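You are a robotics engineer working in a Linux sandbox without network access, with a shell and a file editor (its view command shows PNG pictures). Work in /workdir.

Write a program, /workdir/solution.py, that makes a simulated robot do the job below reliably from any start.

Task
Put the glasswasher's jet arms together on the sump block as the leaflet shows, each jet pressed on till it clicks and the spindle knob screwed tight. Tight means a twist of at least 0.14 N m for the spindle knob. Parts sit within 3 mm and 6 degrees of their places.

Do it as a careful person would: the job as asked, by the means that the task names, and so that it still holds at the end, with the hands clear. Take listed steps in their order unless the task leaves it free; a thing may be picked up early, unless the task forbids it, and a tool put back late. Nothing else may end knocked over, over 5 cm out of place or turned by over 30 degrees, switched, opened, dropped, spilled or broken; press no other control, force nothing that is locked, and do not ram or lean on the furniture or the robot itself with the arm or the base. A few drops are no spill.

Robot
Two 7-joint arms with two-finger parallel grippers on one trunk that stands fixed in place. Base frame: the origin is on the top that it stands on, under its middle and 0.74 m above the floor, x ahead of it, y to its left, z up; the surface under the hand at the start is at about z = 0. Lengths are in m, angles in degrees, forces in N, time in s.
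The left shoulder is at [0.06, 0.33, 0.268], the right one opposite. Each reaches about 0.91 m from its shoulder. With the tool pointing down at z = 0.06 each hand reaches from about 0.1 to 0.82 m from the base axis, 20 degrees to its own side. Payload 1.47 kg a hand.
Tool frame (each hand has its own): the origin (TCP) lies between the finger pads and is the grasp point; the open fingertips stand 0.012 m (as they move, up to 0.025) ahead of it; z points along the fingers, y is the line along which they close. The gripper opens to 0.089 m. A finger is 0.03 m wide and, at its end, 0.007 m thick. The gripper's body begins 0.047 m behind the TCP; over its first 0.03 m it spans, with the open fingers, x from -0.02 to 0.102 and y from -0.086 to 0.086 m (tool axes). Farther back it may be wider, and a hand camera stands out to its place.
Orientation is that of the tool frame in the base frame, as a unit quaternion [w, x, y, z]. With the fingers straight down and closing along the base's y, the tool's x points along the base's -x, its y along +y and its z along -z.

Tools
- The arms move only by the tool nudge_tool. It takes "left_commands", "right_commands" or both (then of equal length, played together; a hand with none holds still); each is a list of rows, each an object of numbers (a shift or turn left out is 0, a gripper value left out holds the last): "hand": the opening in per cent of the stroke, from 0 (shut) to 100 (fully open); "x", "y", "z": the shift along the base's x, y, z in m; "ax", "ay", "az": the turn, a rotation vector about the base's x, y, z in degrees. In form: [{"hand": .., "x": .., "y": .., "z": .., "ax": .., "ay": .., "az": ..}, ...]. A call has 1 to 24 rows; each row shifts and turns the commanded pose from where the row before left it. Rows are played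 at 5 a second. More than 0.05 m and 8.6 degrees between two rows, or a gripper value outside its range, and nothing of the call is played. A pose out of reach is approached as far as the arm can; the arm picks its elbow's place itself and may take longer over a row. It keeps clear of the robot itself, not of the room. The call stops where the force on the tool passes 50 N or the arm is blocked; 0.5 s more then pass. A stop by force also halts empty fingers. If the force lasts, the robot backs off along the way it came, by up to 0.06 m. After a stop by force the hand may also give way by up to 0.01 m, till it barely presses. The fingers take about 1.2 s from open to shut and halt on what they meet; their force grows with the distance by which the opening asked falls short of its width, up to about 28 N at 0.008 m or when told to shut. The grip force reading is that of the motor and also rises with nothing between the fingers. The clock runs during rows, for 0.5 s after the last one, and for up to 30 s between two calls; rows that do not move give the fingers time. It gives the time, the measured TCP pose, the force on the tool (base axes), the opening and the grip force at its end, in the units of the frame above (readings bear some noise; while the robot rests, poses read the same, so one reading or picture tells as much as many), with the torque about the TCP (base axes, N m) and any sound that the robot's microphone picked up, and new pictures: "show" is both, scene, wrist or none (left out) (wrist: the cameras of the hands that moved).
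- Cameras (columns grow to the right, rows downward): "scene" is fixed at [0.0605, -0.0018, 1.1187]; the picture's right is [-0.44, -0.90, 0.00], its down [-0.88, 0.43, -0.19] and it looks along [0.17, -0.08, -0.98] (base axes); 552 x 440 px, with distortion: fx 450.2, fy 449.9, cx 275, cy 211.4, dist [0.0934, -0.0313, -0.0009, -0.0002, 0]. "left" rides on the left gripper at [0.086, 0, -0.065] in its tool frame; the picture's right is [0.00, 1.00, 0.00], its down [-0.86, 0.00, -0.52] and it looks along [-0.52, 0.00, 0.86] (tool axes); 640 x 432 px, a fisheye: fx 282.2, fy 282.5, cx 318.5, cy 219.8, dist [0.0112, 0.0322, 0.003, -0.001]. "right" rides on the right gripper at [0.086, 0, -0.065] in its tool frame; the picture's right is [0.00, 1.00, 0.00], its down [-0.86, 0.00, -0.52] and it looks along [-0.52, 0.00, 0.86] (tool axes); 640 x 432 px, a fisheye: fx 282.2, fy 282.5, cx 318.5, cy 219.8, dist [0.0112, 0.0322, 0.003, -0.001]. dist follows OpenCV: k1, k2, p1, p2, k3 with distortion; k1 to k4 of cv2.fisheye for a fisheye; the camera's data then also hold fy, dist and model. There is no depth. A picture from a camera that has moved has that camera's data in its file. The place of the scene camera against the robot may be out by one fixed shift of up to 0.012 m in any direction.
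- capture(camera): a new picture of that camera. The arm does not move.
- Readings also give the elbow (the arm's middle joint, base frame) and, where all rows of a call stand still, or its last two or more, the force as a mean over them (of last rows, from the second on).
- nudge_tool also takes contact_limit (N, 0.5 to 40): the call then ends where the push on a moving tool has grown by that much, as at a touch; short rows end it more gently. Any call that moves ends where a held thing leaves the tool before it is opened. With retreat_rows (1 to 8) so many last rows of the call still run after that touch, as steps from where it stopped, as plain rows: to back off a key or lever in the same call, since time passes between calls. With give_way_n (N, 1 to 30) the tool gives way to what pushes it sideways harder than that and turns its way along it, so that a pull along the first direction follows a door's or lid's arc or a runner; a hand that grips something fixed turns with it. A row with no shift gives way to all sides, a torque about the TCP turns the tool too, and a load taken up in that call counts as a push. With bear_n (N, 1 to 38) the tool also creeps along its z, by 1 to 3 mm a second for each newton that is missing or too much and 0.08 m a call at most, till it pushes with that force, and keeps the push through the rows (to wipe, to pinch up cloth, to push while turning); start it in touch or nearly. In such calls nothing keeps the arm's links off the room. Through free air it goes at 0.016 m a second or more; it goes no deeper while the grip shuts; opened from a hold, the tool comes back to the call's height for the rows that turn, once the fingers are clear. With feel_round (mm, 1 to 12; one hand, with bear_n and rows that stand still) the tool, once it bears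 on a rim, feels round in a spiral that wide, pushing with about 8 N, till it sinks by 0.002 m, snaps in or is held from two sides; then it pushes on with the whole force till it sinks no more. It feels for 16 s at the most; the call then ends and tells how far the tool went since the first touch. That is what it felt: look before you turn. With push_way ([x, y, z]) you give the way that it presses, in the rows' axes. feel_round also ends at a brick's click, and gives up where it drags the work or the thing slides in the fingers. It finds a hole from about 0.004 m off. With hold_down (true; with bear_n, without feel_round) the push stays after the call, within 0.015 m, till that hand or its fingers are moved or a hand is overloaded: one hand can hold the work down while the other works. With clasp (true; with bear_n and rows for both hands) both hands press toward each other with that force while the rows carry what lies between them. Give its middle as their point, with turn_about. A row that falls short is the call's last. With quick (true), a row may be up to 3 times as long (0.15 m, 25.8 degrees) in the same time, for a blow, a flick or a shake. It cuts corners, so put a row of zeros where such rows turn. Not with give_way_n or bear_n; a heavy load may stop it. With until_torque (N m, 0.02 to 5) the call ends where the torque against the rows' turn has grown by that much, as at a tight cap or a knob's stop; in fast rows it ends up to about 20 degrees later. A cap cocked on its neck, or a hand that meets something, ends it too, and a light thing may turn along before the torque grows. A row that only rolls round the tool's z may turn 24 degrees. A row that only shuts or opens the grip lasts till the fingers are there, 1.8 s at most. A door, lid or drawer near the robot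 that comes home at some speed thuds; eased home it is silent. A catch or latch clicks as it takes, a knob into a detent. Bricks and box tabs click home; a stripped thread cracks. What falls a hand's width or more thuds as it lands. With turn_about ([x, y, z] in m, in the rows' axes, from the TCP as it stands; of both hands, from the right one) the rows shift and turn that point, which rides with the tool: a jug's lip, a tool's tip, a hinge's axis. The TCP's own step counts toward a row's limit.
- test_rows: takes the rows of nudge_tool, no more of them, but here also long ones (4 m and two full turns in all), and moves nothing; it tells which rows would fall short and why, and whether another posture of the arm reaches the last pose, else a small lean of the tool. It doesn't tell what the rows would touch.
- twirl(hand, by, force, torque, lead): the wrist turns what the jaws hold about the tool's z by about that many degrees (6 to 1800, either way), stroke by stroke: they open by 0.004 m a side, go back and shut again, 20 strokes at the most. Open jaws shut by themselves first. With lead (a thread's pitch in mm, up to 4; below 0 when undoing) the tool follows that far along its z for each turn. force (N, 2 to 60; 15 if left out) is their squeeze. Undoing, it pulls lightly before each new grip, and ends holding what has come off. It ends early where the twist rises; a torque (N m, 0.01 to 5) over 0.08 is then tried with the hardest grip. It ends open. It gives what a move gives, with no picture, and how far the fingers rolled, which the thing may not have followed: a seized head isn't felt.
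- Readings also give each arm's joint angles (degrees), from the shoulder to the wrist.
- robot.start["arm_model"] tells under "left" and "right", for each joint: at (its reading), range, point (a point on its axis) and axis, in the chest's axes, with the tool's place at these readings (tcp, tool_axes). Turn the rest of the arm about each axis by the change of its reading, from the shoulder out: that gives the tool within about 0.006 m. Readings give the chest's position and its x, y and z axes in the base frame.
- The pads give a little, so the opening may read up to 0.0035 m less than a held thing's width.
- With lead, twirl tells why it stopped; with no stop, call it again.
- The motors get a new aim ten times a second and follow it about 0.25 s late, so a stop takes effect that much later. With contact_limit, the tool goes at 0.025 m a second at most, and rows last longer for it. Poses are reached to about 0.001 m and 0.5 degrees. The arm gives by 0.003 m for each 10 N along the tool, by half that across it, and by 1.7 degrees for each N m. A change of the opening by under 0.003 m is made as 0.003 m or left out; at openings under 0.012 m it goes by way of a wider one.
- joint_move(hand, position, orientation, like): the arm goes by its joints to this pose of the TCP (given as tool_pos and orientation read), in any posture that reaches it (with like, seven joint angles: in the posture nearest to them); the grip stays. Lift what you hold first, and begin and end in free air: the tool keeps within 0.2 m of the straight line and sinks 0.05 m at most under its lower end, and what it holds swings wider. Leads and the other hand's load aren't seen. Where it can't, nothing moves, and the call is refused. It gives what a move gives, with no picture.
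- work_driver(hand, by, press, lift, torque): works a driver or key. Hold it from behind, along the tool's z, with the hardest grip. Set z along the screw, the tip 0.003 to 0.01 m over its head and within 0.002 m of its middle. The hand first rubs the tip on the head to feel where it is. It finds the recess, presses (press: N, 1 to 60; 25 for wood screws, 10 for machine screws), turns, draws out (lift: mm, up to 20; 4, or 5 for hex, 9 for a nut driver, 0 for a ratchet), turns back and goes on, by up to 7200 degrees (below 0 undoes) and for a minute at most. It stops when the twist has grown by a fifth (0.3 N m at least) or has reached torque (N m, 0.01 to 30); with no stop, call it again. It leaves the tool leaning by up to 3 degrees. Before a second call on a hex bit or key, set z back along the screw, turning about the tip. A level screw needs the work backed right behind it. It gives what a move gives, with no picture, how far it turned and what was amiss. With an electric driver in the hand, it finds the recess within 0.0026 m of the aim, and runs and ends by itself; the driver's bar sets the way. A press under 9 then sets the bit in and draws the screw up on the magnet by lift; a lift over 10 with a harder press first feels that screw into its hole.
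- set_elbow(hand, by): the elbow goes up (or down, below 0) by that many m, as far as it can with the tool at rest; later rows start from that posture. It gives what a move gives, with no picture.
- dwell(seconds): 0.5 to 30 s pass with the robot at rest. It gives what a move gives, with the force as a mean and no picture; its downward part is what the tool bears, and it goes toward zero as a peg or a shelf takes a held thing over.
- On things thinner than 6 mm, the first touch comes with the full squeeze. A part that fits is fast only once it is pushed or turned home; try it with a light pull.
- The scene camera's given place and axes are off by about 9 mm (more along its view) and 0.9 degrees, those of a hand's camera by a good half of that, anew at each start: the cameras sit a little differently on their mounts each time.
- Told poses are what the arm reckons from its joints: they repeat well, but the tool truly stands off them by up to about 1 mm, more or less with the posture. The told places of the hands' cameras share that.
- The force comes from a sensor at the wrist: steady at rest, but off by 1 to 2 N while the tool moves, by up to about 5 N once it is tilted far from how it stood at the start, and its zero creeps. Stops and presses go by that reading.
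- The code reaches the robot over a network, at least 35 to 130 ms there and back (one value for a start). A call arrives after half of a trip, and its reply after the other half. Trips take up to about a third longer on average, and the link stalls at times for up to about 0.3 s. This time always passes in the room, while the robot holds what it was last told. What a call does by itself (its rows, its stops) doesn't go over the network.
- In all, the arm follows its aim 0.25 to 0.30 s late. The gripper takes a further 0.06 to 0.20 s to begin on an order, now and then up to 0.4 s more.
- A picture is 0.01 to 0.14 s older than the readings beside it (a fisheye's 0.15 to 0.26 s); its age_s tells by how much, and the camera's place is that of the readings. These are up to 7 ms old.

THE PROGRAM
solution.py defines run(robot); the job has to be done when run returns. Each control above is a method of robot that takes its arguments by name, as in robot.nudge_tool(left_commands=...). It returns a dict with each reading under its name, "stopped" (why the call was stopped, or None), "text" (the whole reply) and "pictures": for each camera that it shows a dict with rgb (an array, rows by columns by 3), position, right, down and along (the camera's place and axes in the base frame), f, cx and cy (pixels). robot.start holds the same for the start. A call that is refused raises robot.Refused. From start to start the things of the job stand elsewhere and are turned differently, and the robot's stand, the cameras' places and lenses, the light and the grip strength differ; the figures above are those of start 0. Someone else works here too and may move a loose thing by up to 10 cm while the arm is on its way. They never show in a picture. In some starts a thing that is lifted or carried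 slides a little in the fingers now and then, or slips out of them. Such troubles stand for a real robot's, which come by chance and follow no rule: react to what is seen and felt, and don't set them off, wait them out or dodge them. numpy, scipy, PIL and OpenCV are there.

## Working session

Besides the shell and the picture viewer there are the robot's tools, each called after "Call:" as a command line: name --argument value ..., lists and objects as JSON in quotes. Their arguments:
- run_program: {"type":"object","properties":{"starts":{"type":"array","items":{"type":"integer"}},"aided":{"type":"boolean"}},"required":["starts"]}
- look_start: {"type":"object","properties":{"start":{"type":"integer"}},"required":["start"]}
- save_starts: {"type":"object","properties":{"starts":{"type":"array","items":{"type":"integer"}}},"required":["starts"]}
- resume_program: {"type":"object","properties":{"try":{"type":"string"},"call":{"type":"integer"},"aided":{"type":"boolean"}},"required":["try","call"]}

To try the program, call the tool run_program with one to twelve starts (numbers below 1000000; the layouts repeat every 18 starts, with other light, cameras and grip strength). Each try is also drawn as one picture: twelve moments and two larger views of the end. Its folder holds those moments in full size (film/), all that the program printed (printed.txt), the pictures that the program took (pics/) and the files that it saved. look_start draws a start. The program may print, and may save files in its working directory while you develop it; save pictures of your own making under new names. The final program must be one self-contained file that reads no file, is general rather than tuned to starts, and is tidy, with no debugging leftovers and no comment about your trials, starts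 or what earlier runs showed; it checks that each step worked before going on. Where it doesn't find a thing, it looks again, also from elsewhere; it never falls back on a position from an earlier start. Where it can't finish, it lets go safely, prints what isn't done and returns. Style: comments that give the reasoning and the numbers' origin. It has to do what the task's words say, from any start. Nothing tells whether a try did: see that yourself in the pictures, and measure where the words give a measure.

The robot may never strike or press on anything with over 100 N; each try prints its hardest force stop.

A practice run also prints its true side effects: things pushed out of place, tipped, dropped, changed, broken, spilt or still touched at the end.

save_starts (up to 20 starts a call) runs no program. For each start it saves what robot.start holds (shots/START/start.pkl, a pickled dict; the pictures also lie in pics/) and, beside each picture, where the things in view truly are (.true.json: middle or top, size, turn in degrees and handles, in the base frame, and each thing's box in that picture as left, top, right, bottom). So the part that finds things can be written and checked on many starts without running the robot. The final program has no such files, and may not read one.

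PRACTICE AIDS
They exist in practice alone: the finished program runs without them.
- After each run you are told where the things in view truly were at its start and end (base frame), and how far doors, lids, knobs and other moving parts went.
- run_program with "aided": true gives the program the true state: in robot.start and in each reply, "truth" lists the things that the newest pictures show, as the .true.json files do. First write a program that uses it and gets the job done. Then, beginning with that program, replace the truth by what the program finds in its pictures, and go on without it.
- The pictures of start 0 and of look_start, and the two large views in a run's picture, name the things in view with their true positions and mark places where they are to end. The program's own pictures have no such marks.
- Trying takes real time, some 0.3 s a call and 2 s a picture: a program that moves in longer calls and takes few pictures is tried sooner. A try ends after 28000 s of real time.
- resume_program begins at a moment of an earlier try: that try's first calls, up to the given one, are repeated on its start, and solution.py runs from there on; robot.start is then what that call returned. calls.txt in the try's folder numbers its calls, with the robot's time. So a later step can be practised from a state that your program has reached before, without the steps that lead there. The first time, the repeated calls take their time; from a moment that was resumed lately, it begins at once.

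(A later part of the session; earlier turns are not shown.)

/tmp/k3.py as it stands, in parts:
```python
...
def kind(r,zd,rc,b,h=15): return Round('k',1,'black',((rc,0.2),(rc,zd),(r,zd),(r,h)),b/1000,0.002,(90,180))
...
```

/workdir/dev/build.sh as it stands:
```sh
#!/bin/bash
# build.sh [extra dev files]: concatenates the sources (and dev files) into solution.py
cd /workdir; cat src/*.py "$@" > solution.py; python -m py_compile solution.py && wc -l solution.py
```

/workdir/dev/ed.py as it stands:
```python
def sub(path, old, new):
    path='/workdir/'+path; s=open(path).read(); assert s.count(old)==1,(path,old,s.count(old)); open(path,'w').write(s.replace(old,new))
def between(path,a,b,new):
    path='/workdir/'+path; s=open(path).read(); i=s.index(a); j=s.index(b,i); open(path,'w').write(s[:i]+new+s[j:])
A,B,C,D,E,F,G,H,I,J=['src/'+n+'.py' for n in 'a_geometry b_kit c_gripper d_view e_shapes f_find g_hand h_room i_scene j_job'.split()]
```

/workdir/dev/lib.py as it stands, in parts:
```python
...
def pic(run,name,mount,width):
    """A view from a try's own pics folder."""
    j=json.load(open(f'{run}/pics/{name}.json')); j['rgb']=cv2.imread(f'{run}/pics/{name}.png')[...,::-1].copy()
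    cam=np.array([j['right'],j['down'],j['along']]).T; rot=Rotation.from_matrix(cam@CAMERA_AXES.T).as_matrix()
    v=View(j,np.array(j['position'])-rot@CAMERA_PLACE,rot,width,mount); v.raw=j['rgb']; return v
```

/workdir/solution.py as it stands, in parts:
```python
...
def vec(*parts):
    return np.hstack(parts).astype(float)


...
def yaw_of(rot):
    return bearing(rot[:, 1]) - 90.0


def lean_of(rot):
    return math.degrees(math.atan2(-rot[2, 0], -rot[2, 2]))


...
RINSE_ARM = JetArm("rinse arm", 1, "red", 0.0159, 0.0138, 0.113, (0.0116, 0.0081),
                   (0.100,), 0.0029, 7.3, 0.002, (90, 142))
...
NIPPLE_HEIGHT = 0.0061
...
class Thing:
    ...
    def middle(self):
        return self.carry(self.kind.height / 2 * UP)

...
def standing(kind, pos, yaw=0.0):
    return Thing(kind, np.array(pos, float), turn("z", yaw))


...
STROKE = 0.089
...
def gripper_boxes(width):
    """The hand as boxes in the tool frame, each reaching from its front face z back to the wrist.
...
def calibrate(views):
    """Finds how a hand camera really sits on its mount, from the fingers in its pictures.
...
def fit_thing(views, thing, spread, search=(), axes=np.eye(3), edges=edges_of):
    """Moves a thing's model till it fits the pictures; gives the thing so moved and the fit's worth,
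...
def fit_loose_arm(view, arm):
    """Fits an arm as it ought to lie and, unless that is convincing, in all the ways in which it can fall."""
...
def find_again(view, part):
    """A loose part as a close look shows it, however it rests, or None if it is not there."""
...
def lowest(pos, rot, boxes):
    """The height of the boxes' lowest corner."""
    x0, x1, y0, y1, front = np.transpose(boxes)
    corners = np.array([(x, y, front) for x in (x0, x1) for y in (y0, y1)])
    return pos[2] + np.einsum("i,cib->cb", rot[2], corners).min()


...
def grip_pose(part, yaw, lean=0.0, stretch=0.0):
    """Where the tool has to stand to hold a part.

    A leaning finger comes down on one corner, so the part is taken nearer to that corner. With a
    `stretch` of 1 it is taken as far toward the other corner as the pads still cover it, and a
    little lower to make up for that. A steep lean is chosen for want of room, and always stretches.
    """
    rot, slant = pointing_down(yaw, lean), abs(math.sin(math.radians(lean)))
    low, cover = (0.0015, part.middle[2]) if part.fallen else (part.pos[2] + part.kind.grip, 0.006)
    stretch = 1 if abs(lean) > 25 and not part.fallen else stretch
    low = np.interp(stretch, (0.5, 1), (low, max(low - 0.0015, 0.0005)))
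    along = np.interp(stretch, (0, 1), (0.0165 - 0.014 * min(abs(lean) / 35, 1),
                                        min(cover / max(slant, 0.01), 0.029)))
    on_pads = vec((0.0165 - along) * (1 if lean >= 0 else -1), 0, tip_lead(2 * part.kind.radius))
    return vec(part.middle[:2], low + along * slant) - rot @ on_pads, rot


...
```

```bash
cd /workdir; grep -n "grip_pose" src/*.py | cut -c1-150; F=$(grep -l "^def grip_pose" src/*.py); python - "$F" <<'E'
import sys
exec(open('/workdir/dev/ed.py').read())
sub('/workdir/'+sys.argv[1],'''    return vec(part.middle[:2], low + along * slant) - rot @ on_pads, rot
''','''    pos = vec(part.middle[:2], low + along * slant) - rot @ on_pads
    if isinstance(part.kind, JetArm) and not part.fallen:
        # The body of a leaning hand hangs low over the arm, and has to stay above its nipples.
        top = part.pos[2] + part.kind.height + NIPPLE_HEIGHT
        pos[2] += max(top + 0.001 - lowest(pos, rot, gripper_boxes(0)[10:]), 0)
    return pos, rot
''')
E
dev/build.sh; python - <<'E'
import importlib.util,numpy as np,sys
def load(p,n):
    s=importlib.util.spec_from_file_location(n,p); m=importlib.util.module_from_spec(s); sys.modules[n]=m; s.loader.exec_module(m); return m
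a,b=load('/workdir/dev/final_v3.py','a'),load('/workdir/solution.py','b')
for k in ('WASH_ARM','RINSE_ARM'):
    print(k,[(l,round(1e3*a.grip_pose(a.standing(getattr(a,k),a.vec(.3,0,0)),0,l)[0][2],1),round(1e3*(b.grip_pose(b.standing(getattr(b,k),b.vec(.3,0,0)),0,l)[0][2]-a.grip_pose(a.standing(getattr(a,k),a.vec(.3,0,0)),0,l)[0][2]),1)) for l in a.LEANS])
E
sed -n '/^def landing_pose/,/^def tool_pose/p' solution.py
```

```text
src/h_room.py:180:def grip_pose(part, yaw, lean=0.0, stretch=0.0):
src/h_room.py:199:    pos, rot = grip_pose(part, part.yaw + 180, lean)
src/h_room.py:254:    return part.seen_from(*grip_pose(part, 0, lean))
src/i_scene.py:159:            poses = [(*grip_pose(spot, yaw, lean, stretched), 0) for yaw in yaws]
src/i_scene.py:251:            poses = [(*grip_pose(end, end.yaw + 180, lean), 0), (*grip_pose(end, end.yaw, lean), 5)]
2302 solution.py
WASH_ARM [(0, np.float64(26.8), np.float64(0.0)), (8, np.float64(28.8), np.float64(0.0)), (-8, np.float64(28.8), np.float64(0.0)), (15, np.float64(30.2), np.float64(0.0)), (-15, np.float64(30.2), np.float64(0.0)), (22, np.float64(31.2), np.float64(0.0)), (-22, np.float64(31.2), np.float64(0.0)), (28, np.float64(30.2), np.float64(0.0)), (33, np.float64(30.4), np.float64(0.0)), (-45, np.float64(30.0), np.float64(0.0)), (-55, np.float64(28.6), np.float64(0.0))]
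RINSE_ARM [(0, np.float64(26.9), np.float64(0.0)), (8, np.float64(28.9), np.float64(0.0)), (-8, np.float64(28.9), np.float64(0.0)), (15, np.float64(30.3), np.float64(0.0)), (-15, np.float64(30.3), np.float64(0.0)), (22, np.float64(31.2), np.float64(0.0)), (-22, np.float64(31.2), np.float64(0.0)), (28, np.float64(30.2), np.float64(0.0)), (33, np.float64(30.3), np.float64(0.0)), (-45, np.float64(29.7), np.float64(0.0)), (-55, np.float64(28.3), np.float64(0.0))]
def landing_pose(load, width, pos, yaw, lean):
    """Where the tool has to stand for its load to touch the bench with its foot over a place."""
    rot = pointing_down(yaw, lean)
    if isinstance(load.kind, JetArm) and abs(load.rot[1, 2]) > 0.7:
        # Held by its faces, an arm is rolled toward its bottom, onto which it topples from 65 degrees.
        rot = rot @ turn("x", -math.copysign(48, load.rot[1, 2]))
    drop = min(load.pos @ rot[2], (surface(load)[:, :3] @ rot[2]).min(),
               lowest(np.zeros(3), rot, gripper_boxes(width)[:10]) - 0.001)
    return vec((pos - rot @ load.pos)[:2], -drop), rot


def tool_pose(load, pos, yaw, tilt=np.eye(3)):Traceback (most recent call last):
  File "<stdin>", line 3, in <module>
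  File "<string>", line 2, in sub
FileNotFoundError: [Errno 2] No such file or directory: '/workdir//workdir/src/h_room.py'
```

```bash
cd /workdir; sed -n '/^class Approach/,/^def posture_over/p;/^def way_out/,/^class/p;/^def tip_lead/,/^def gripper_boxes/p;/^def lowest/,/^def way_out/p' solution.py | grep -v '^$'; sed -n '/^def fit_loose(/,/^def rate_by_edges/p;/^def find_again/,/^def shift_along/p' solution.py | grep -v '^$'; python - <<'E'
exec(open('/workdir/dev/lib.py').read())
run='/workdir/runs/064_start197'
first=sorted((os.path.basename(f)[:-4] for f in glob.glob(run+'/pics/*_left.png')))[1:5] if (os:=__import__('os')) else 0
m=calibrate([pic(run,n,np.zeros(6),STROKE*o) for n,o in zip(first,(1,.55,.25,1))]); print(first,np.round(m*([1e3]*3+[57.3]*3),1))
for n in ('519_left','569_left','619_left'):
    v=pic(run,n,m,0.043)
    part=standing(RINSE_ARM,vec(.137,.172,0),-147)
    seen=find_again(v,part)
    print(n,np.round(v.tool_pos,4),round(lean_of(v.tool_rot),1),round(yaw_of(v.tool_rot),1),'seen',np.round(seen.pos,4),round(seen.yaw,1))
print(grip_pose(part,33,33)[0],grip_pose(part,-147,33)[0])
E
```

```text
def tip_lead(width):
    """How far the fingertips stand ahead of the TCP.
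    Each finger swings on a 55 mm link, which gives the data sheet's 12 mm open and 25 mm at most.
    """
    return math.sqrt(0.055 ** 2 - (width / 2 - 0.009) ** 2) - 0.0297
def gripper_boxes(width):
def lowest(pos, rot, boxes):
    """The height of the boxes' lowest corner."""
    x0, x1, y0, y1, front = np.transpose(boxes)
    corners = np.array([(x, y, front) for x in (x0, x1) for y in (y0, y1)])
    return pos[2] + np.einsum("i,cib->cb", rot[2], corners).min()
# A swing by the joints may sink 5 cm; from this height it still clears the spindle with the
# longest load. The lower ones are for the edge of an arm's reach.
TRAVEL_HEIGHTS = (0.29, 0.25, 0.22)
def way_out(rot):
def way_out(rot):
    """How a hand draws back for each metre that it rises: along its own axis, if that is steep."""
    back = -rot[:, 2]
    return vec(back[:2] / max(back[2], 2 * math.hypot(*back[:2])), 1)
@dataclass
class Approach:
class Approach:
    """A way for a hand to come down to a pose in a straight line."""
    hand: Hand
    pos: np.ndarray
    rot: np.ndarray
    posture: np.ndarray     # the joints at travel height
    opening: float
    room: float             # between the hand and the nearest obstacle, up to 12 mm
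    def back(self, rise):
        """The place on the way in that lies so much higher."""
        return self.pos + rise * way_out(self.rot)
def posture_over(arm, pos, rot):
def fit_loose(view, part):
    span, spin = max(0.009, part.kind.height / 3 * part.fallen), 5 if 10 < part.tilt < 170 else 0
    return fit_thing([view], part, (0.003, 0.003, 0, 0, 0, spin), ((0, span, 0.001), (1, span, 0.001)))
def nipples_missing(view, arm):
    """The share of an arm's nipples for which the picture shows nothing but bench, 5 mm either way."""
    spots = arm.carry(np.array([[vec(side * x + off, 0, arm.kind.height + NIPPLE_HEIGHT / 2)
                                 for off in np.linspace(-0.005, 0.005, 5)]
                                for x in arm.kind.nipples for side in (1, -1)]))
    bench = view.sample(view.project(spots[view.sees(spots[:, 2])]), colour_maps(view)["bench"])
    return bench.min(1).mean() if len(bench) else 0
def fit_loose_arm(view, arm):
    """Fits an arm as it ought to lie and, unless that is convincing, in all the ways in which it can fall."""
    level = standing(arm.kind, arm.pos * (1, 1, 0), arm.yaw)
    upright = fit_thing([view], level, (0.003, 0.003, 0, 0, 0, 2),
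                        ((0, 0.009, 0.0015), (1, 0.015, 0.001), (5, 1.8, 0.6)), level.rot)
    # An upright arm shows 60 per cent of these edges or more, one that is upside down about half.
    if upright[1] > 0.6:
        return upright
    search = (0, 0.009, 0.003), (1, 0.015, 0.0015), (4, 4, 2), (5, 2.1, 0.7)
    # One of its ends may have come to lie on something else.
    propped = fit_thing([view], Thing(arm.kind, level.pos + 0.008 * UP, level.rot),
                        (0.002, 0.002, 0.002, 1, 2, 1), search + ((2, 0.008, 0.004),), level.rot)
    fallen = [fit_thing([view], pose, (0.002, 0.002, 0, 2 * (tilt > 90), 1, 1), search, level.rot)
              for tilt in arm.kind.tilts for pose in rests(arm, tilt, (arm.yaw, arm.yaw + 180))]
    def rating(fit):
        seen, worth = fit
        if 75 < seen.tilt < 105:
            # Few edges tell which way its nipples point.
            return worth - 0.3 * nipples_missing(view, seen)
        # Its two faces look much alike, but it rests flat on the one and askew on the other.
        return worth + 0.12 * (fit is upright) - (10 < seen.tilt < 130 or seen.tilt > 170)
    return max([upright, propped, *fallen], key=rating)
def rate_by_edges(view, part):
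def find_again(view, part):
    """A loose part as a close look shows it, however it rests, or None if it is not there."""
    if isinstance(part.kind, JetArm):
        seen, worth = fit_loose_arm(view, part)
        return seen if worth > 0.4 else None
    # Black parts merge with their shadows, and of the filter only the collar has a colour.
    outline = None if part.kind in (PIPE, KNOB, FILTER) else patch_outline(view, part)
    rated = rate_by_edges(view, part) if outline is None else rate_by_outline(view, part, outline)
    rating, worth, seen = max(rated, key=lambda entry: entry[0], default=(0, 0, None))
    return seen if worth > 0.4 or rating > 1 else None
def shift_along(view, arm, span, image, low, high):
['006_left', '011_left', '016_left', '021_left'] [ 2.1  1.7 -8.6  0.3  0.3  0.1]
519_left [0.1748 0.1942 0.0983] 33.1 -146.9 seen [0.1384 0.1729 0.    ] -147.1
569_left [0.1742 0.1937 0.0984] 33.3 -147.3 seen [0.1388 0.173  0.    ] -147.3
619_left [0.1756 0.194  0.0984] 33.1 -147.1 seen [0.1388 0.173  0.    ] -147.1
[0.12949907 0.16712884 0.03034048] [0.14450093 0.17687116 0.03034048]
```

```bash
cd /workdir; cat > dev/t_prop.py <<'E'
import os
exec(open('/workdir/dev/lib.py').read())
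run='/workdir/runs/064_start197'
first=sorted((os.path.basename(f)[:-4] for f in glob.glob(run+'/pics/*_left.png')))[1:5]
m0=calibrate([pic(run,n,np.zeros(6),STROKE*o) for n,o in zip(first,(1,.55,.25,1))])
rng=np.random.default_rng(1)
for n in ('519_left','569_left'):
  for k in range(6):
    m=m0+rng.normal(0,1,6)*([0.0005]*3+[0.002]*3)
    v=pic(run,n,m,0.043)
    arm=standing(RINSE_ARM,vec(.137,.172,0)+vec(*rng.normal(0,0.001,2),0),-147+rng.normal(0,.3))
    level=standing(arm.kind,arm.pos*(1,1,0),arm.yaw)
    up=fit_thing([v],level,(0.003,0.003,0,0,0,2),((0,0.009,0.0015),(1,0.015,0.001),(5,1.8,0.6)),level.rot)
    seen,w=fit_loose_arm(v,arm)
    print(n,'upright',np.round(up[0].pos,4),round(up[1],2),'-> seen',np.round(seen.pos,4),'tilt',round(seen.tilt,1),round(w,2))
E
python dev/t_prop.py; sed -n '/^def settled/,/^def tip_lead/p;/^def resting/,/^def settled/p' solution.py | grep -v '^$'; grep -n "fit_loose_arm" solution.py
```

```text
519_left upright [0.1379 0.1721 0.    ] 0.78 -> seen [0.1379 0.1721 0.    ] tilt 0.0 0.78
519_left upright [0.1381 0.1727 0.    ] 0.73 -> seen [0.1381 0.1727 0.    ] tilt 0.0 0.73
519_left upright [0.1385 0.1728 0.    ] 0.7 -> seen [0.1385 0.1728 0.    ] tilt 0.0 0.7
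519_left upright [0.1385 0.1735 0.    ] 0.55 -> seen [0.1385 0.1735 0.    ] tilt 0.0 0.55
519_left upright [0.1412 0.1754 0.    ] 0.56 -> seen [0.1412 0.1754 0.    ] tilt 0.0 0.56
519_left upright [0.1403 0.1737 0.    ] 0.65 -> seen [0.1403 0.1737 0.    ] tilt 0.0 0.65
569_left upright [0.1401 0.1733 0.    ] 0.56 -> seen [0.1401 0.1733 0.    ] tilt 0.0 0.56
569_left upright [0.1386 0.1734 0.    ] 0.65 -> seen [0.1386 0.1734 0.    ] tilt 0.0 0.65
569_left upright [0.1382 0.1734 0.    ] 0.59 -> seen [0.1382 0.1734 0.    ] tilt 0.0 0.59
569_left upright [0.1429 0.1747 0.    ] 0.53 -> seen [0.1429 0.1747 0.    ] tilt 0.0 0.53
569_left upright [0.1389 0.1723 0.    ] 0.65 -> seen [0.1389 0.1723 0.    ] tilt 0.0 0.65
569_left upright [0.14   0.1727 0.    ] 0.56 -> seen [ 0.1313  0.1685 -0.006 ] tilt 1.4 0.85
def resting(kind, pos, yaw, tilt):
    """A part at rest with its foot over `pos`, so far tilted toward `yaw`, or an arm to the right of it."""
    sine, cosine = math.sin(math.radians(tilt)), math.cos(math.radians(tilt))
    foot = max(radius * sine - z * cosine for radius, z in kind.profile) / 1000 if tilt else 0
    axis = "x" if isinstance(kind, JetArm) else "y"
    return Thing(kind, vec(pos[:2], foot), turn("z", yaw) @ turn(axis, tilt))
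def settled(part):
def settled(part):
    """How a part comes to rest when it is let go just over the bench."""
    tilt = min((0, *part.kind.tilts), key=lambda tilt: abs(tilt - part.tilt))
    return resting(part.kind, part.pos, part.yaw, tilt)
# ----------------------------------------------------------------------------------- gripper
STROKE = 0.089
def tip_lead(width):
def resting_arm(arm, joints):
    """An arm as an obstacle to the other one, with its gripper and camera."""
    pos, rot, points, axes = arm.forward(joints)
    gripper = [pos + rot @ vec(x, 0, z) for x, z in ((0, -0.02), (0, -0.1), (0.06, -0.08))]
    # The shoulder's and the elbow's motors stand out sideways from the upper arm.
    upper = [np.linspace(arm.shoulder, points[3], 7) + side * axes[1] for side in (-0.06, 0, 0.06)]
    # The robot's own control wants some room between its arms.
    return np.vstack([balls(upper, 0.058), links(arm, joints), balls(gripper, 0.075)]) + (0, 0, 0, 0.008)
def lowest(pos, rot, boxes):
    """The height of the boxes' lowest corner."""
    x0, x1, y0, y1, front = np.transpose(boxes)
    corners = np.array([(x, y, front) for x in (x0, x1) for y in (y0, y1)])
    return pos[2] + np.einsum("i,cib->cb", rot[2], corners).min()
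# A swing by the joints may sink 5 cm; from this height it still clears the spindle with the
# longest load. The lower ones are for the edge of an arm's reach.
TRAVEL_HEIGHTS = (0.29, 0.25, 0.22)
def way_out(rot):
    """How a hand draws back for each metre that it rises: along its own axis, if that is steep."""
    back = -rot[:, 2]
    return vec(back[:2] / max(back[2], 2 * math.hypot(*back[:2])), 1)
@dataclass
class Approach:
    """A way for a hand to come down to a pose in a straight line."""
    hand: Hand
    pos: np.ndarray
    rot: np.ndarray
    posture: np.ndarray     # the joints at travel height
    opening: float
    room: float             # between the hand and the nearest obstacle, up to 12 mm
    def back(self, rise):
        """The place on the way in that lies so much higher."""
        return self.pos + rise * way_out(self.rot)
def posture_over(arm, pos, rot):
    """The joints that hold the tool at travel height, drawn back from a pose."""
    for height in TRAVEL_HEIGHTS:
        joints = arm.solve(pos + (height - pos[2]) * way_out(rot), rot)
        if joints is not None:
            return joints
    return None
def approaches(hand, poses, opening, obstacles, least=0.002):
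    """The poses that a hand can come down to with this opening, the best first.
    `poses` are (place, axes, penalty); a penalty of 1 weighs as much as 1 mm less room.
    """
    rated, boxes = [], gripper_boxes(opening)
    for pos, rot, penalty in poses:
        # The wrist is in the middle of its range when the camera looks back at the shoulder.
        roll = abs(wrap(yaw_of(rot) - bearing(hand.arm.shoulder - pos)))
        if roll < 165 and apart(pos, hand.arm.shoulder) < 0.85 and lowest(pos, rot, boxes[10:]) > 0.008:
            room = min(clearance(obstacles, pos, rot, boxes), 0.012)
            if room >= least:
                rated.append((penalty + roll / 60 - 1000 * room, pos, rot, room))
    for _, pos, rot, room in sorted(rated, key=lambda entry: entry[0]):
        joints = hand.arm.solve(pos, rot)
        posture = None if joints is None else posture_over(hand.arm, pos, rot)
        way = Approach(hand, pos, rot, posture, opening, room)
        if (way.posture is not None
                and min(arm_clearance(obstacles, hand.arm, at) for at in (joints, way.posture)) > 0.005
                and min(clearance(obstacles, way.back(rise), rot, boxes)
                        for rise in np.arange(0.03, 0.2, 0.03)) >= least):
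            yield way
def grip_pose(part, yaw, lean=0.0, stretch=0.0):
    """Where the tool has to stand to hold a part.
    A leaning finger comes down on one corner, so the part is taken nearer to that corner. With a
    `stretch` of 1 it is taken as far toward the other corner as the pads still cover it, and a
    little lower to make up for that. A steep lean is chosen for want of room, and always stretches.
    """
    rot, slant = pointing_down(yaw, lean), abs(math.sin(math.radians(lean)))
    low, cover = (0.0015, part.middle[2]) if part.fallen else (part.pos[2] + part.kind.grip, 0.006)
    stretch = 1 if abs(lean) > 25 and not part.fallen else stretch
    low = np.interp(stretch, (0.5, 1), (low, max(low - 0.0015, 0.0005)))
    along = np.interp(stretch, (0, 1), (0.0165 - 0.014 * min(abs(lean) / 35, 1),
                                        min(cover / max(slant, 0.01), 0.029)))
    on_pads = vec((0.0165 - along) * (1 if lean >= 0 else -1), 0, tip_lead(2 * part.kind.radius))
    return vec(part.middle[:2], low + along * slant) - rot @ on_pads, rot
def righting_pose(part, lean):
    """A grip on a fallen part that leaves its foot standing out, so that it can be set down on it."""
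    pos, rot = grip_pose(part, part.yaw + 180, lean)
    along = 0.012 + math.sin(math.radians(part.tilt)) * max(0.0045, part.kind.height - 0.024)
    tips = part.pos + along * heading(part.yaw)
    return vec((tips - rot[:, 2] * tip_lead(2 * part.kind.radius))[:2], pos[2]), rot
def face_pose(arm, side, opening):
    """A grip on a fallen arm's hub by its two faces, from the rim that is uppermost.
    The hand can roll by about 45 degrees before the links of its lower finger touch the bench.
    """
    axes = turn("z", arm.yaw) @ turn("x", min(arm.tilt, 135))
    rot = axes @ turn("x", -90) @ pointing_down(side)
    # The finger on the top face passes 4 mm from the rim, and is 7 mm thick.
    pad = arm.carry(vec(0, arm.kind.radius, arm.kind.height)) + 0.004 * axes[:, 2]
    depth = min(arm.kind.radius, (pad[2] + 0.007 * axes[2, 2] - 0.001) / -rot[2, 2])
    return pad - opening / 2 * axes[:, 2] + (depth - tip_lead(opening)) * rot[:, 2], rot
def girth(part, pos, rot):
    """How wide a part is between the fingers of a tool in this pose."""
    if part.fallen:
        return np.ptp(surface(part)[:, :3] @ rot[:, 1])
    kind, beyond = part.kind, abs(part.local(pos)[0]) - 0.0165
    return kind.width_at(beyond) if isinstance(kind, JetArm) and beyond > kind.radius else 2 * kind.radius
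def landing_pose(load, width, pos, yaw, lean):
    """Where the tool has to stand for its load to touch the bench with its foot over a place."""
    rot = pointing_down(yaw, lean)
    if isinstance(load.kind, JetArm) and abs(load.rot[1, 2]) > 0.7:
        # Held by its faces, an arm is rolled toward its bottom, onto which it topples from 65 degrees.
        rot = rot @ turn("x", -math.copysign(48, load.rot[1, 2]))
    drop = min(load.pos @ rot[2], (surface(load)[:, :3] @ rot[2]).min(),
               lowest(np.zeros(3), rot, gripper_boxes(width)[:10]) - 0.001)
    return vec((pos - rot @ load.pos)[:2], -drop), rot
def tool_pose(load, pos, yaw, tilt=np.eye(3)):
    """Where the tool has to stand for its load to stand at a place, upright or so tilted."""
    rot = tilt @ turn("z", yaw) @ load.rot.T
    return pos - rot @ load.pos, rot
def under_fingertips(kind, lean):
    """A part as it stands to a hand that presses on its top with shut fingers and this lean."""
    rot = pointing_down(0, lean)
    # Leaning fingers press with their lower corner; off the part's axis that would make it jam.
    contact = rot @ vec(0.014 * np.sign(lean), 0, tip_lead(0))
    return standing(kind, (0, 0, 0)).seen_from(kind.height * UP - contact, rot)
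def load_of(kind, lean):
    """How a part will sit in a hand that takes it with this lean."""
    part = standing(kind, (0, 0, 0))
    return part.seen_from(*grip_pose(part, 0, lean))
# ----------------------------------------------------------------------- the leaflet's steps
@dataclass(frozen=True, eq=False)
class Step:
    """One part to be fitted, `x` along the thing that takes it and with its foot on `level`."""
    kind: object
    x: float
    level: float
    yaw: float = 0.0        # against the block
    arm: "Step" = None      # for a jet, the step that mounts its arm
    @property
    def entry(self):
        """The height at which its foot first meets what takes it."""
        if self.arm:
            return self.level + NIPPLE_HEIGHT
        return BLOCK_TOP if self.kind in WELLS else SPINDLE_TOP
    @property
    def release(self):
        """The height of its foot when it is let go.
        Below 0.088 the gripper's body would land on the spindle, so from there a part slides down.
        Under a jet, its arm rocks over the rim of the part below, 15 mm from the spindle.
        """
        if self.arm:
            return self.level - (abs(self.x) - 0.015) * math.tan(math.radians(self.arm.kind.play))
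        if self.kind is KNOB:
            return THREAD_START
        return self.level if self.x else max(self.level, 0.088)
def jet_steps(kind, arm):
    return [Step(kind, side * x, arm.level + arm.kind.height, arm=arm)
            for x in arm.kind.nipples for side in (1, -1)]
# Each level on the spindle is the one below plus the height of the part on it.
WASH = Step(WASH_ARM, 0, 0.075)
RINSE = Step(RINSE_ARM, 0, 0.117, yaw=90)
STEPS = [Step(PIPE, WELLS[PIPE][0], WELL_FLOOR), Step(FILTER, WELLS[FILTER][0], WELL_FLOOR),
         Step(RING, 0, BOSS_TOP), WASH, *jet_steps(BLUE_JET, WASH), Step(SPACER, 0, 0.095),
         RINSE, *jet_steps(RED_JET, RINSE), Step(RING, 0, 0.131), Step(KNOB, 0, 0.141)]
# A lean lets a hand reach nearer to its shoulder or farther from it. At 33 and -60 degrees its
# body all but touches the bench. Parts are fitted with a slight one wherever that will do.
LEANS = (0, 8, -8, 15, -15, 22, -22, 28, 33, -45, -55)
FITTING_LEANS = LEANS[:5]
STEEPEST = -60
def strain(hand, pos, lean=0):
    """How awkward a place is for a hand, which is at its best upright and 0.4 m from its shoulder."""
    reach = np.linalg.norm((pos - hand.arm.shoulder)[..., :2], axis=-1)
    return np.maximum(np.abs(reach - 0.4), 0.1) + abs(lean) / 30
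class Scene:
    """What is known of the bench, and the ways in which the hands can work on it."""
    def __init__(self, hands):
        self.hands = hands
        self.block = self.leaflet = self.fixed = None
        self.parked = {hand: parking(hand) for hand in hands}
        self.yaws = []          # the block's, as each look has shown it
        self.loose = []
        self.done = []          # the steps whose parts are on the block
        self.clicked = []       # those of them whose jets have clicked
        self.barred = set()     # (step or loose part, hand, lean) that the robot refused
        self.turned = {WASH: 0.0, RINSE: 0.0}       # how far each arm has turned off its place
    def seat(self, step):
        """A step's part as it sits once it is fitted."""
        base = self.seat(step.arm) if step.arm else self.block
        return standing(step.kind, vec(base.carry(vec(step.x, 0, 0))[:2], step.level),
                        base.yaw + step.yaw + self.turned.get(step, 0))
    def tilt(self, step):
        """How a part has to be tilted to go on straight: a jet, like its arm under the push."""
        play = math.copysign(step.arm.kind.play, step.x) if step.arm else 0
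        return Rotation.from_rotvec(play * self.seat(step).rot[:, 1], degrees=True).as_matrix()
    def note_yaw(self, yaw):
        """A picture may take the block's base plate for its top and be a degree out; the median is not."""
        self.yaws.append(self.yaws[0] + wrap(yaw - self.yaws[0]))
        self.block.rot = turn("z", np.median(self.yaws))
    def fitted(self, but=None):
        return [self.seat(step) for step in self.done if step is not but]
    def spindle(self):
        return standing(SPINDLE, self.block.pos)
    def needed(self, kind):
        return kind.count - sum(step.kind is kind for step in self.done)
    def missing(self):
        return [kind for kind in (WASH_ARM, RINSE_ARM) + ROUND_KINDS
                if len(self.parts(kind)) < self.needed(kind)]
    def parts(self, kind):
        return [part for part in self.loose if part.kind is kind]
    def other(self, hand):
        return self.hands[hand is self.hands[0]]
    def handiest(self, pos):
        return sorted(self.hands, key=lambda hand: strain(hand, pos))
    def obstacles(self, hand, part=None, step=None):
        """All that is in a hand's way, but for that loose part and the part of that step."""
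        things = [self.block] + [thing for thing in self.loose if thing is not part]
        idle = self.other(hand)
        return np.vstack([self.fixed, resting_arm(idle.arm, self.parked[idle])]
                         + [surface(thing) for thing in things + self.fitted(step)])
    def find_all(self, views):
        """Takes in a round of pictures; tells whether they show the block and the leaflet."""
        views = [view.past(self.fitted()) for view in views]
        # Close looks and touch have told the block's place better than these pictures can.
        stays = self.block and fit_block(views, self.block, 0)[1] > 0.3
        block, leaflet = self.block if stays else find_block(views), self.leaflet or find_leaflet(views)
        if not block or not leaflet:
            return False
        self.block, self.leaflet, self.yaws = block, leaflet, self.yaws if stays else [block.yaw]
        self.fixed = np.vstack([fixtures(self.hands, find_bench(views)), surface(leaflet)])
        self.parked = {hand: parking(hand, self.fixed) for hand in self.hands}
        self.find_loose([view.past([block] + self.fitted()) for view in views])
< truncated lines 248-593 >
...ep=0.002)
        self.scene.loose.append(settled(self.let_go(hand)))
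        self.rise(hand)
    def follow(self, plans, holds):
        """Follows the first plan that the robot accepts; gives the hand if that keeps the part."""
        for part, ways, landing in plans:
            way = self.go_over(ways)
            if way:
                if self.pick(part, way) and landing is not None:
                    self.set_down(way.hand, landing, holds)
                return way.hand if way.hand.load else None
        raise Trouble("no hand can take the part")
    def fetch(self, step):
        """Takes a part for this step in such a way that it can be fitted; gives the hand."""
        holds = self.scene.holds_for(step)
        if not holds or not self.scene.parts(step.kind):
            raise Trouble(f"no {step.kind.name} is to be seen" if holds else "no hand reaches the seat")
        # A part that has landed upside down has to be turned three times.
        for _ in range(8):
            hand = self.follow(self.scene.plans_to_fetch(step, holds), holds)
            if hand:
                return hand
        raise Trouble(f"the {step.kind.name} does not come to stand where a hand can take it")
    # -- fitting
    def pose_for(self, hand, step, pos, yaw=None):
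        """The tool's pose with the load's foot at a place, tilted as its step needs it."""
        tilt = self.scene.tilt(step)
        yaw = bearing(tilt.T @ hand.held().rot[:, 0]) if yaw is None else yaw
        return tool_pose(hand.load, pos, yaw, tilt)
    def bring(self, hand, step, pos, yaw=None):
        hand.move(*self.pose_for(hand, step, pos, yaw))
    def bring_near(self, hand, step, pos, offsets):
        """Takes the load off a place by the first offset, ahead and to the left, that has room."""
        obstacles, boxes = self.scene.obstacles(hand), gripper_boxes(hand.width)
        for offset in offsets:
            pose = self.pose_for(hand, step, pos + turn("z", yaw_of(hand.rot)) @ vec(offset, 0))
            if clearance(obstacles, *pose, boxes) > 0.005 and hand.reaches(pose):
                return hand.move(*pose)
        return self.bring(hand, step, pos)
    def sink(self, hand, level):
        """Lowers the load till its foot is on `level`, feeling for the way where it catches."""
        start = hand.pos
        for _ in range(4):
            hand.lower(hand.held().pos[2] - level + 0.001, 4)
            if hand.held().pos[2] > level + 0.003:
                hand.play([{}] * 3, bear_n=10, feel_round=3, push_way=[0, 0, -1])
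            # The hole is never that far from where it was seen: the load has slipped off instead.
            if apart(hand.pos, start) > 0.006:
                break
            if hand.held().pos[2] < level + 0.003:
                return
        raise Trouble(f"the {hand.load.kind.name} does not go in")
    def put_in_well(self, hand, step):
        scene = self.scene
        self.check_block(self.check_load(hand, hand.look()))
        self.bring(hand, step, vec(scene.seat(step).pos[:2], step.entry + 0.02))
        block, worth = self.measure_block(self.check_load(hand, hand.look()))
        if worth > 0.25:
            scene.block = block
        self.bring(hand, step, vec(scene.seat(step).pos[:2], step.entry + 0.005))
        self.sink(hand, step.level)
    def slip_on_spindle(self, hand, step):
        scene, is_arm = self.scene, isinstance(step.kind, JetArm)
        # The load would hide the spindle, so it is first held ahead of it or, if long, beside it.
        self.bring_near(hand, step, vec(scene.block.pos[:2], step.entry + 0.02),
                        [(0.02, 0)] * (not is_arm) + [(0.02, 0.035), (0.02, -0.035)])
        block, worth = self.measure_block(self.check_load(hand, hand.look()), spindle_edges, 0.004)
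        if worth < 0.4:
            raise Trouble("the spindle is not where it was")
        scene.block, yaw = block, hand.held().yaw
        if is_arm:
            yaw += wrap(scene.seat(step).yaw - yaw, 180)
        self.bring(hand, step, vec(block.pos[:2], step.entry + 0.005), yaw)
        self.sink(hand, step.release)
        # The part has half a millimetre of play, so it tells the spindle's place better than a look.
        scene.block.pos = hand.held().pos * (1, 1, 0)
    def tighten(self, step):
        """Screws the knob down from the start of its thread."""
        scene = self.scene
        way = self.go_over(scene.ways_to_twirl(step))
        if not way:
            raise Trouble("no hand reaches the spindle knob")
        hand, halfway = way.hand, (step.level + step.release) / 2
        hand.move(way.back(0.06), way.rot)
        view = hand.look()
        if fit_thing([view], standing(KNOB, vec(scene.block.pos[:2], halfway)),
                     (0.001, 0.001, 0.003, 0, 0, 0), ((2, 0.007, 0.001),))[1] < 0.35:
            scene.done.remove(step)
            raise Trouble("the spindle knob is not on the spindle")
        # The block stands loose, and feeling for the spindle may have turned it by a degree or two.
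        # So that the arms are squared to it as it is now, all the looks before this count as one.
        scene.yaws = [scene.block.yaw]
        scene.note_yaw(self.measure_block(view, span=0)[0].yaw)
        hand.move(way.back(0.02))
        for _ in range(6):
            # From 4 mm lower the pads hold the knob however far down it is, and in one call they
            # do not follow it down as far as the slip ring.
            hand.straddle(way.pos - 0.004 * UP, hand.aim[1], KNOB)
            # The job asks for 0.14 N m, and the wrist's reading is good to about 0.04. The thread
            # is M8, with 1.25 mm a turn, and takes about six turns.
            if hand.twirl(KNOB, torque=0.24, lead=1.25):
                break
        else:
            raise Trouble("the spindle knob does not get tight")
        # A jammed thread feels tight as well, so a touch on its top has to show that it is down.
        hand.move(way.back(0.022))
        hand.set_opening(0)
        hand.lower(0.02, 3, step=0.002)
        if hand.pos[2] - tip_lead(0) - KNOB.height > halfway:
            raise Trouble("the spindle knob has jammed on its thread")
        self.rise(hand)
    def find_nipple(self, hand, step):
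        """Looks at the nipple from close by; gives the place where the jet's foot belongs."""
        scene = self.scene
        # Held over its neighbours and a little ahead, the jet hides nothing of the nipple.
        self.bring_near(hand, step, scene.seat(step).pos + 0.024 * UP, [(0.012, 0)])
        view = self.check_load(hand, hand.look())
        arm = align_by_nipple(view, self.measure_arm(step.arm, view, 3), step.x)
        near, worth = fit_thing([view.past(view.screens + scene.fitted(step.arm) + [scene.spindle()])], arm,
                                (0.0005, 0.001, 0, 0, 0, 0), axes=arm.rot,
                                edges=lambda thing, view: nipple_edges(thing, step.x, view))
        return (near if worth > 0.35 else arm).carry(vec(step.x, 0, arm.kind.height))
    def has_tipped(self, hand):
        """Whether a push has turned the load between the pads. Its tilt is seen to about 2 degrees."""
        held = hand.held()
        seen = fit_thing([hand.look()], held, (0.002, 0.0004, 0, 0, 8, 0), ((0, 0.004, 0.001), (4, 20, 4)),
                         turn("z", yaw_of(hand.rot)))[0]
        if seen.rot[:, 2] @ held.rot[:, 2] > math.cos(math.radians(8)):
            return False
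        hand.hold(seen)
        return True
    def press_on(self, hand, step):
        """Puts a jet over its nipple and presses as hard as the grip bears."""
        view = self.check_load(hand, hand.look())
        self.check_block(view)
        self.measure_arm(step.arm, view, 15)
        # Across the arm a picture is exact; along it, it may miss by as much as the socket allows.
        for along in (0, 0.0015, -0.0015):
            foot = self.find_nipple(hand, step) + along * self.scene.seat(step).rot[:, 0]
            self.bring(hand, step, foot + 0.020 * UP)
            self.bring(hand, step, foot + 0.009 * UP)
            depth = hand.held().pos[2] - step.release
            # At about 24 N the jet would slide between the pads.
            snapped, sunk = hand.press_home(depth + 0.002, 16)
            if snapped:
                self.scene.clicked.append(step)
                return
            # Over the nipple it ends within 2 mm of its seat and on top of it 5 mm or more, unless
            # it has tipped off the nipple's rim.
            tipped = self.has_tipped(hand)
            if abs(depth - sunk) < 0.003 and not tipped:
                return
            hand.move(vec(hand.aim[0][:2], hand.aim[0][2] + sunk + 0.011))
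            if tipped:
                raise Trouble(f"the {step.kind.name} has tipped in the fingers")
        raise Trouble(f"the {step.kind.name} does not go over its nipple")
    def tamp(self, step):
        """Presses a jet that sits on its nipple home with the shut fingertips."""
        scene = self.scene
        way = self.go_over(scene.ways_to_tamp(step))
        if not way:
            raise Trouble(f"no hand reaches the {step.kind.name}")
        hand, planned = way.hand, scene.seat(step)
        self.measure_arm(step.arm, hand.look(), 15)
        over = way.pos + (step.level - step.release + 0.008) * UP
        for _ in range(3):
            hand.move(over + 0.02 * UP + scene.seat(step).pos - planned.pos, way.rot)
            view = hand.look()
            jet, worth = fit_thing([view], scene.seat(step), (0.002, 0.002, 0.001, 0, 0, 0),
                                   ((0, 0.004, 0.001), (1, 0.004, 0.001)))
            # A bare nipple and the arm's end have much the same edges as a jet, but not its colour.
            if worth < 0.35 or not has_colour(view, jet):
                scene.done.remove(step)
                raise Trouble(f"the {step.kind.name} has come off its nipple")
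            hand.set_opening(0)
            hand.move(over + (jet.pos - planned.pos) * (1, 1, 0))
            # Clicks take up to about 30 N, and at 45 N the robot counts its arm as blocked.
            if hand.press_home(step.level - step.release + 0.010, 38)[0]:
                scene.clicked.append(step)
                return self.rise(hand)
            hand.move(hand.aim[0] + 0.025 * UP)
            hand.set_opening(way.opening)
        raise Trouble(f"the {step.kind.name} does not click")
    def clear_ahead(self, step):
        """Before an arm goes on, moves the parts that it would hang over."""
        for part in self.scene.in_the_way(step) if isinstance(step.kind, JetArm) else ():
            holds = self.scene.holds_for([later for later in STEPS if later.kind is part.kind][-1])
            for _ in range(3):
                if holds and part in self.scene.loose:
                    self.follow(self.scene.plans_to_shift(part), holds)
    def put_on(self, hand, step):
        way = self.go_over(self.scene.ways_to_seat(step, hand, hand.load))
        if not way:
            raise HeldUp(f"the {step.kind.name} cannot be brought to its seat")
        if step.arm:
            self.press_on(hand, step)
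        elif step.kind in WELLS:
            self.put_in_well(hand, step)
        else:
            self.slip_on_spindle(hand, step)
    def place(self, step):
        scene = self.scene
        self.clear_ahead(step)
        hand = self.fetch(step)
        try:
            self.put_on(hand, step)
        except HeldUp:
            scene.barred.add((step, hand, hand.lean))
            raise
        self.let_go(hand)
        hand.try_move(hand.aim[0] + 0.06 * way_out(hand.rot))
        # What counts for a jet is its click, and the knob is looked at when it is tightened.
        seated = step.arm or step.kind is KNOB or self.shows_seated(hand.look(), step)
        self.rise(hand)
        if not (seated or self.shows_seated(hand.look(), step)):
            raise Trouble(f"the {step.kind.name} has not stayed on its seat")
        scene.done.append(step)
    def fit(self, step):
        if step not in self.scene.done:
            self.place(step)
        if step.kind is KNOB:
            self.tighten(step)
        elif step.arm and step not in self.scene.clicked:
            self.tamp(step)
    def square(self, step):
        """Turns a mounted arm back to its place by closing the fingers on one end."""
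        scene = self.scene
        # The outermost jets are 3 mm off their places once the arm is 1.4 degrees off its own.
        for allowed in (0.5, 0.7, 0.9, 1.1, 1.3):
            way = self.go_over(scene.ways_to_straddle(step))
            if not way:
                raise Trouble(f"no hand reaches the {step.kind.name}")
            hand = way.hand
            off = self.measure_turn(step, hand.look())
            if abs(off) < allowed:
                return
            hand.move(way.back(0.04), way.rot)
            arm = self.measure_arm(step, hand.look(), 3)
            arm.rot = turn("z", -off) @ arm.rot
            pos = way.pos - arm.local(way.pos)[1] * arm.rot[:, 1]
            hand.move(pos + 0.035 * UP)
            if hand.try_move(pos, contact_limit=4):
                hand.set_opening(0)
                hand.set_opening(way.opening)
                scene.turned[step] -= off
            self.rise(hand)
        raise Trouble(f"the {step.kind.name} does not stay in its place")
    # -- the whole
    def free_hands(self):
        for hand in self.hands:
            self.rise(hand)
            if hand.load:
                self.set_down(hand, hand.lean, [])
    def insist(self, action, step):
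        """Tries a step again after trouble, each time with empty hands and a fresh look round."""
        for attempt in range(ATTEMPTS):
            try:
                if attempt or not self.scene.block:
                    self.free_hands()
                    self.survey()
                action(step)
                return True
            except (Trouble, self.robot.Refused) as trouble:
                print(f"Trouble: {trouble}.")
        return False
    def retire(self):
        """Leaves both hands empty and folded away."""
        try:
            self.free_hands()
        except Trouble as trouble:
            print(f"Trouble: {trouble}.")
        for hand in self.hands if self.scene.block else ():
            self.swing(hand, self.scene.parked[hand], self.scene.obstacles(hand))
    def carry_out(self):
        tasks = [(self.fit, step) for step in STEPS] + [(self.square, WASH), (self.square, RINSE)]
        while tasks and self.insist(*tasks[0]):
            del tasks[0]
        self.retire()
        left = ", ".join(f"{action.__name__} the {step.kind.name}" for action, step in tasks)
        print(f"Not done: {left}." if tasks else "The jet arms are put together.")
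def run(robot):
    Job(robot).carry_out()
912:def fit_loose_arm(view, arm):
967:        seen, worth = fit_loose_arm(view, part)
```

```bash
cd /workdir; F=$(grep -l "^def fit_loose_arm" /workdir/src/*.py); python - "$F" <<'E'
import sys
exec(open('/workdir/dev/ed.py').read())
sub(sys.argv[1],'''    return max([upright, propped, *fallen], key=rating)
''','''    seen, worth = max([upright, propped, *fallen], key=rating)
    # A slanting look tells heights badly: an arm that seems sunk into the bench is lying on it.
    return upright[0] if seen.pos[2] < 0 else seen, worth
''')
E
dev/build.sh; cp solution.py dev/final_v4.py; diff dev/final_v3.py solution.py; python dev/t_prop.py | tail -2; python -m pyflakes solution.py 2>/dev/null | head -3
```

```text
2302 solution.py
569_left upright [0.1389 0.1723 0.    ] 0.65 -> seen [0.1389 0.1723 0.    ] tilt 0.0 0.65
569_left upright [0.14   0.1727 0.    ] 0.56 -> seen [ 0.1313  0.1685 -0.006 ] tilt 1.4 0.85
Traceback (most recent call last):
  File "<stdin>", line 3, in <module>
  File "<string>", line 2, in sub
FileNotFoundError: [Errno 2] No such file or directory: '/workdir//workdir/src/f_find.py'
```

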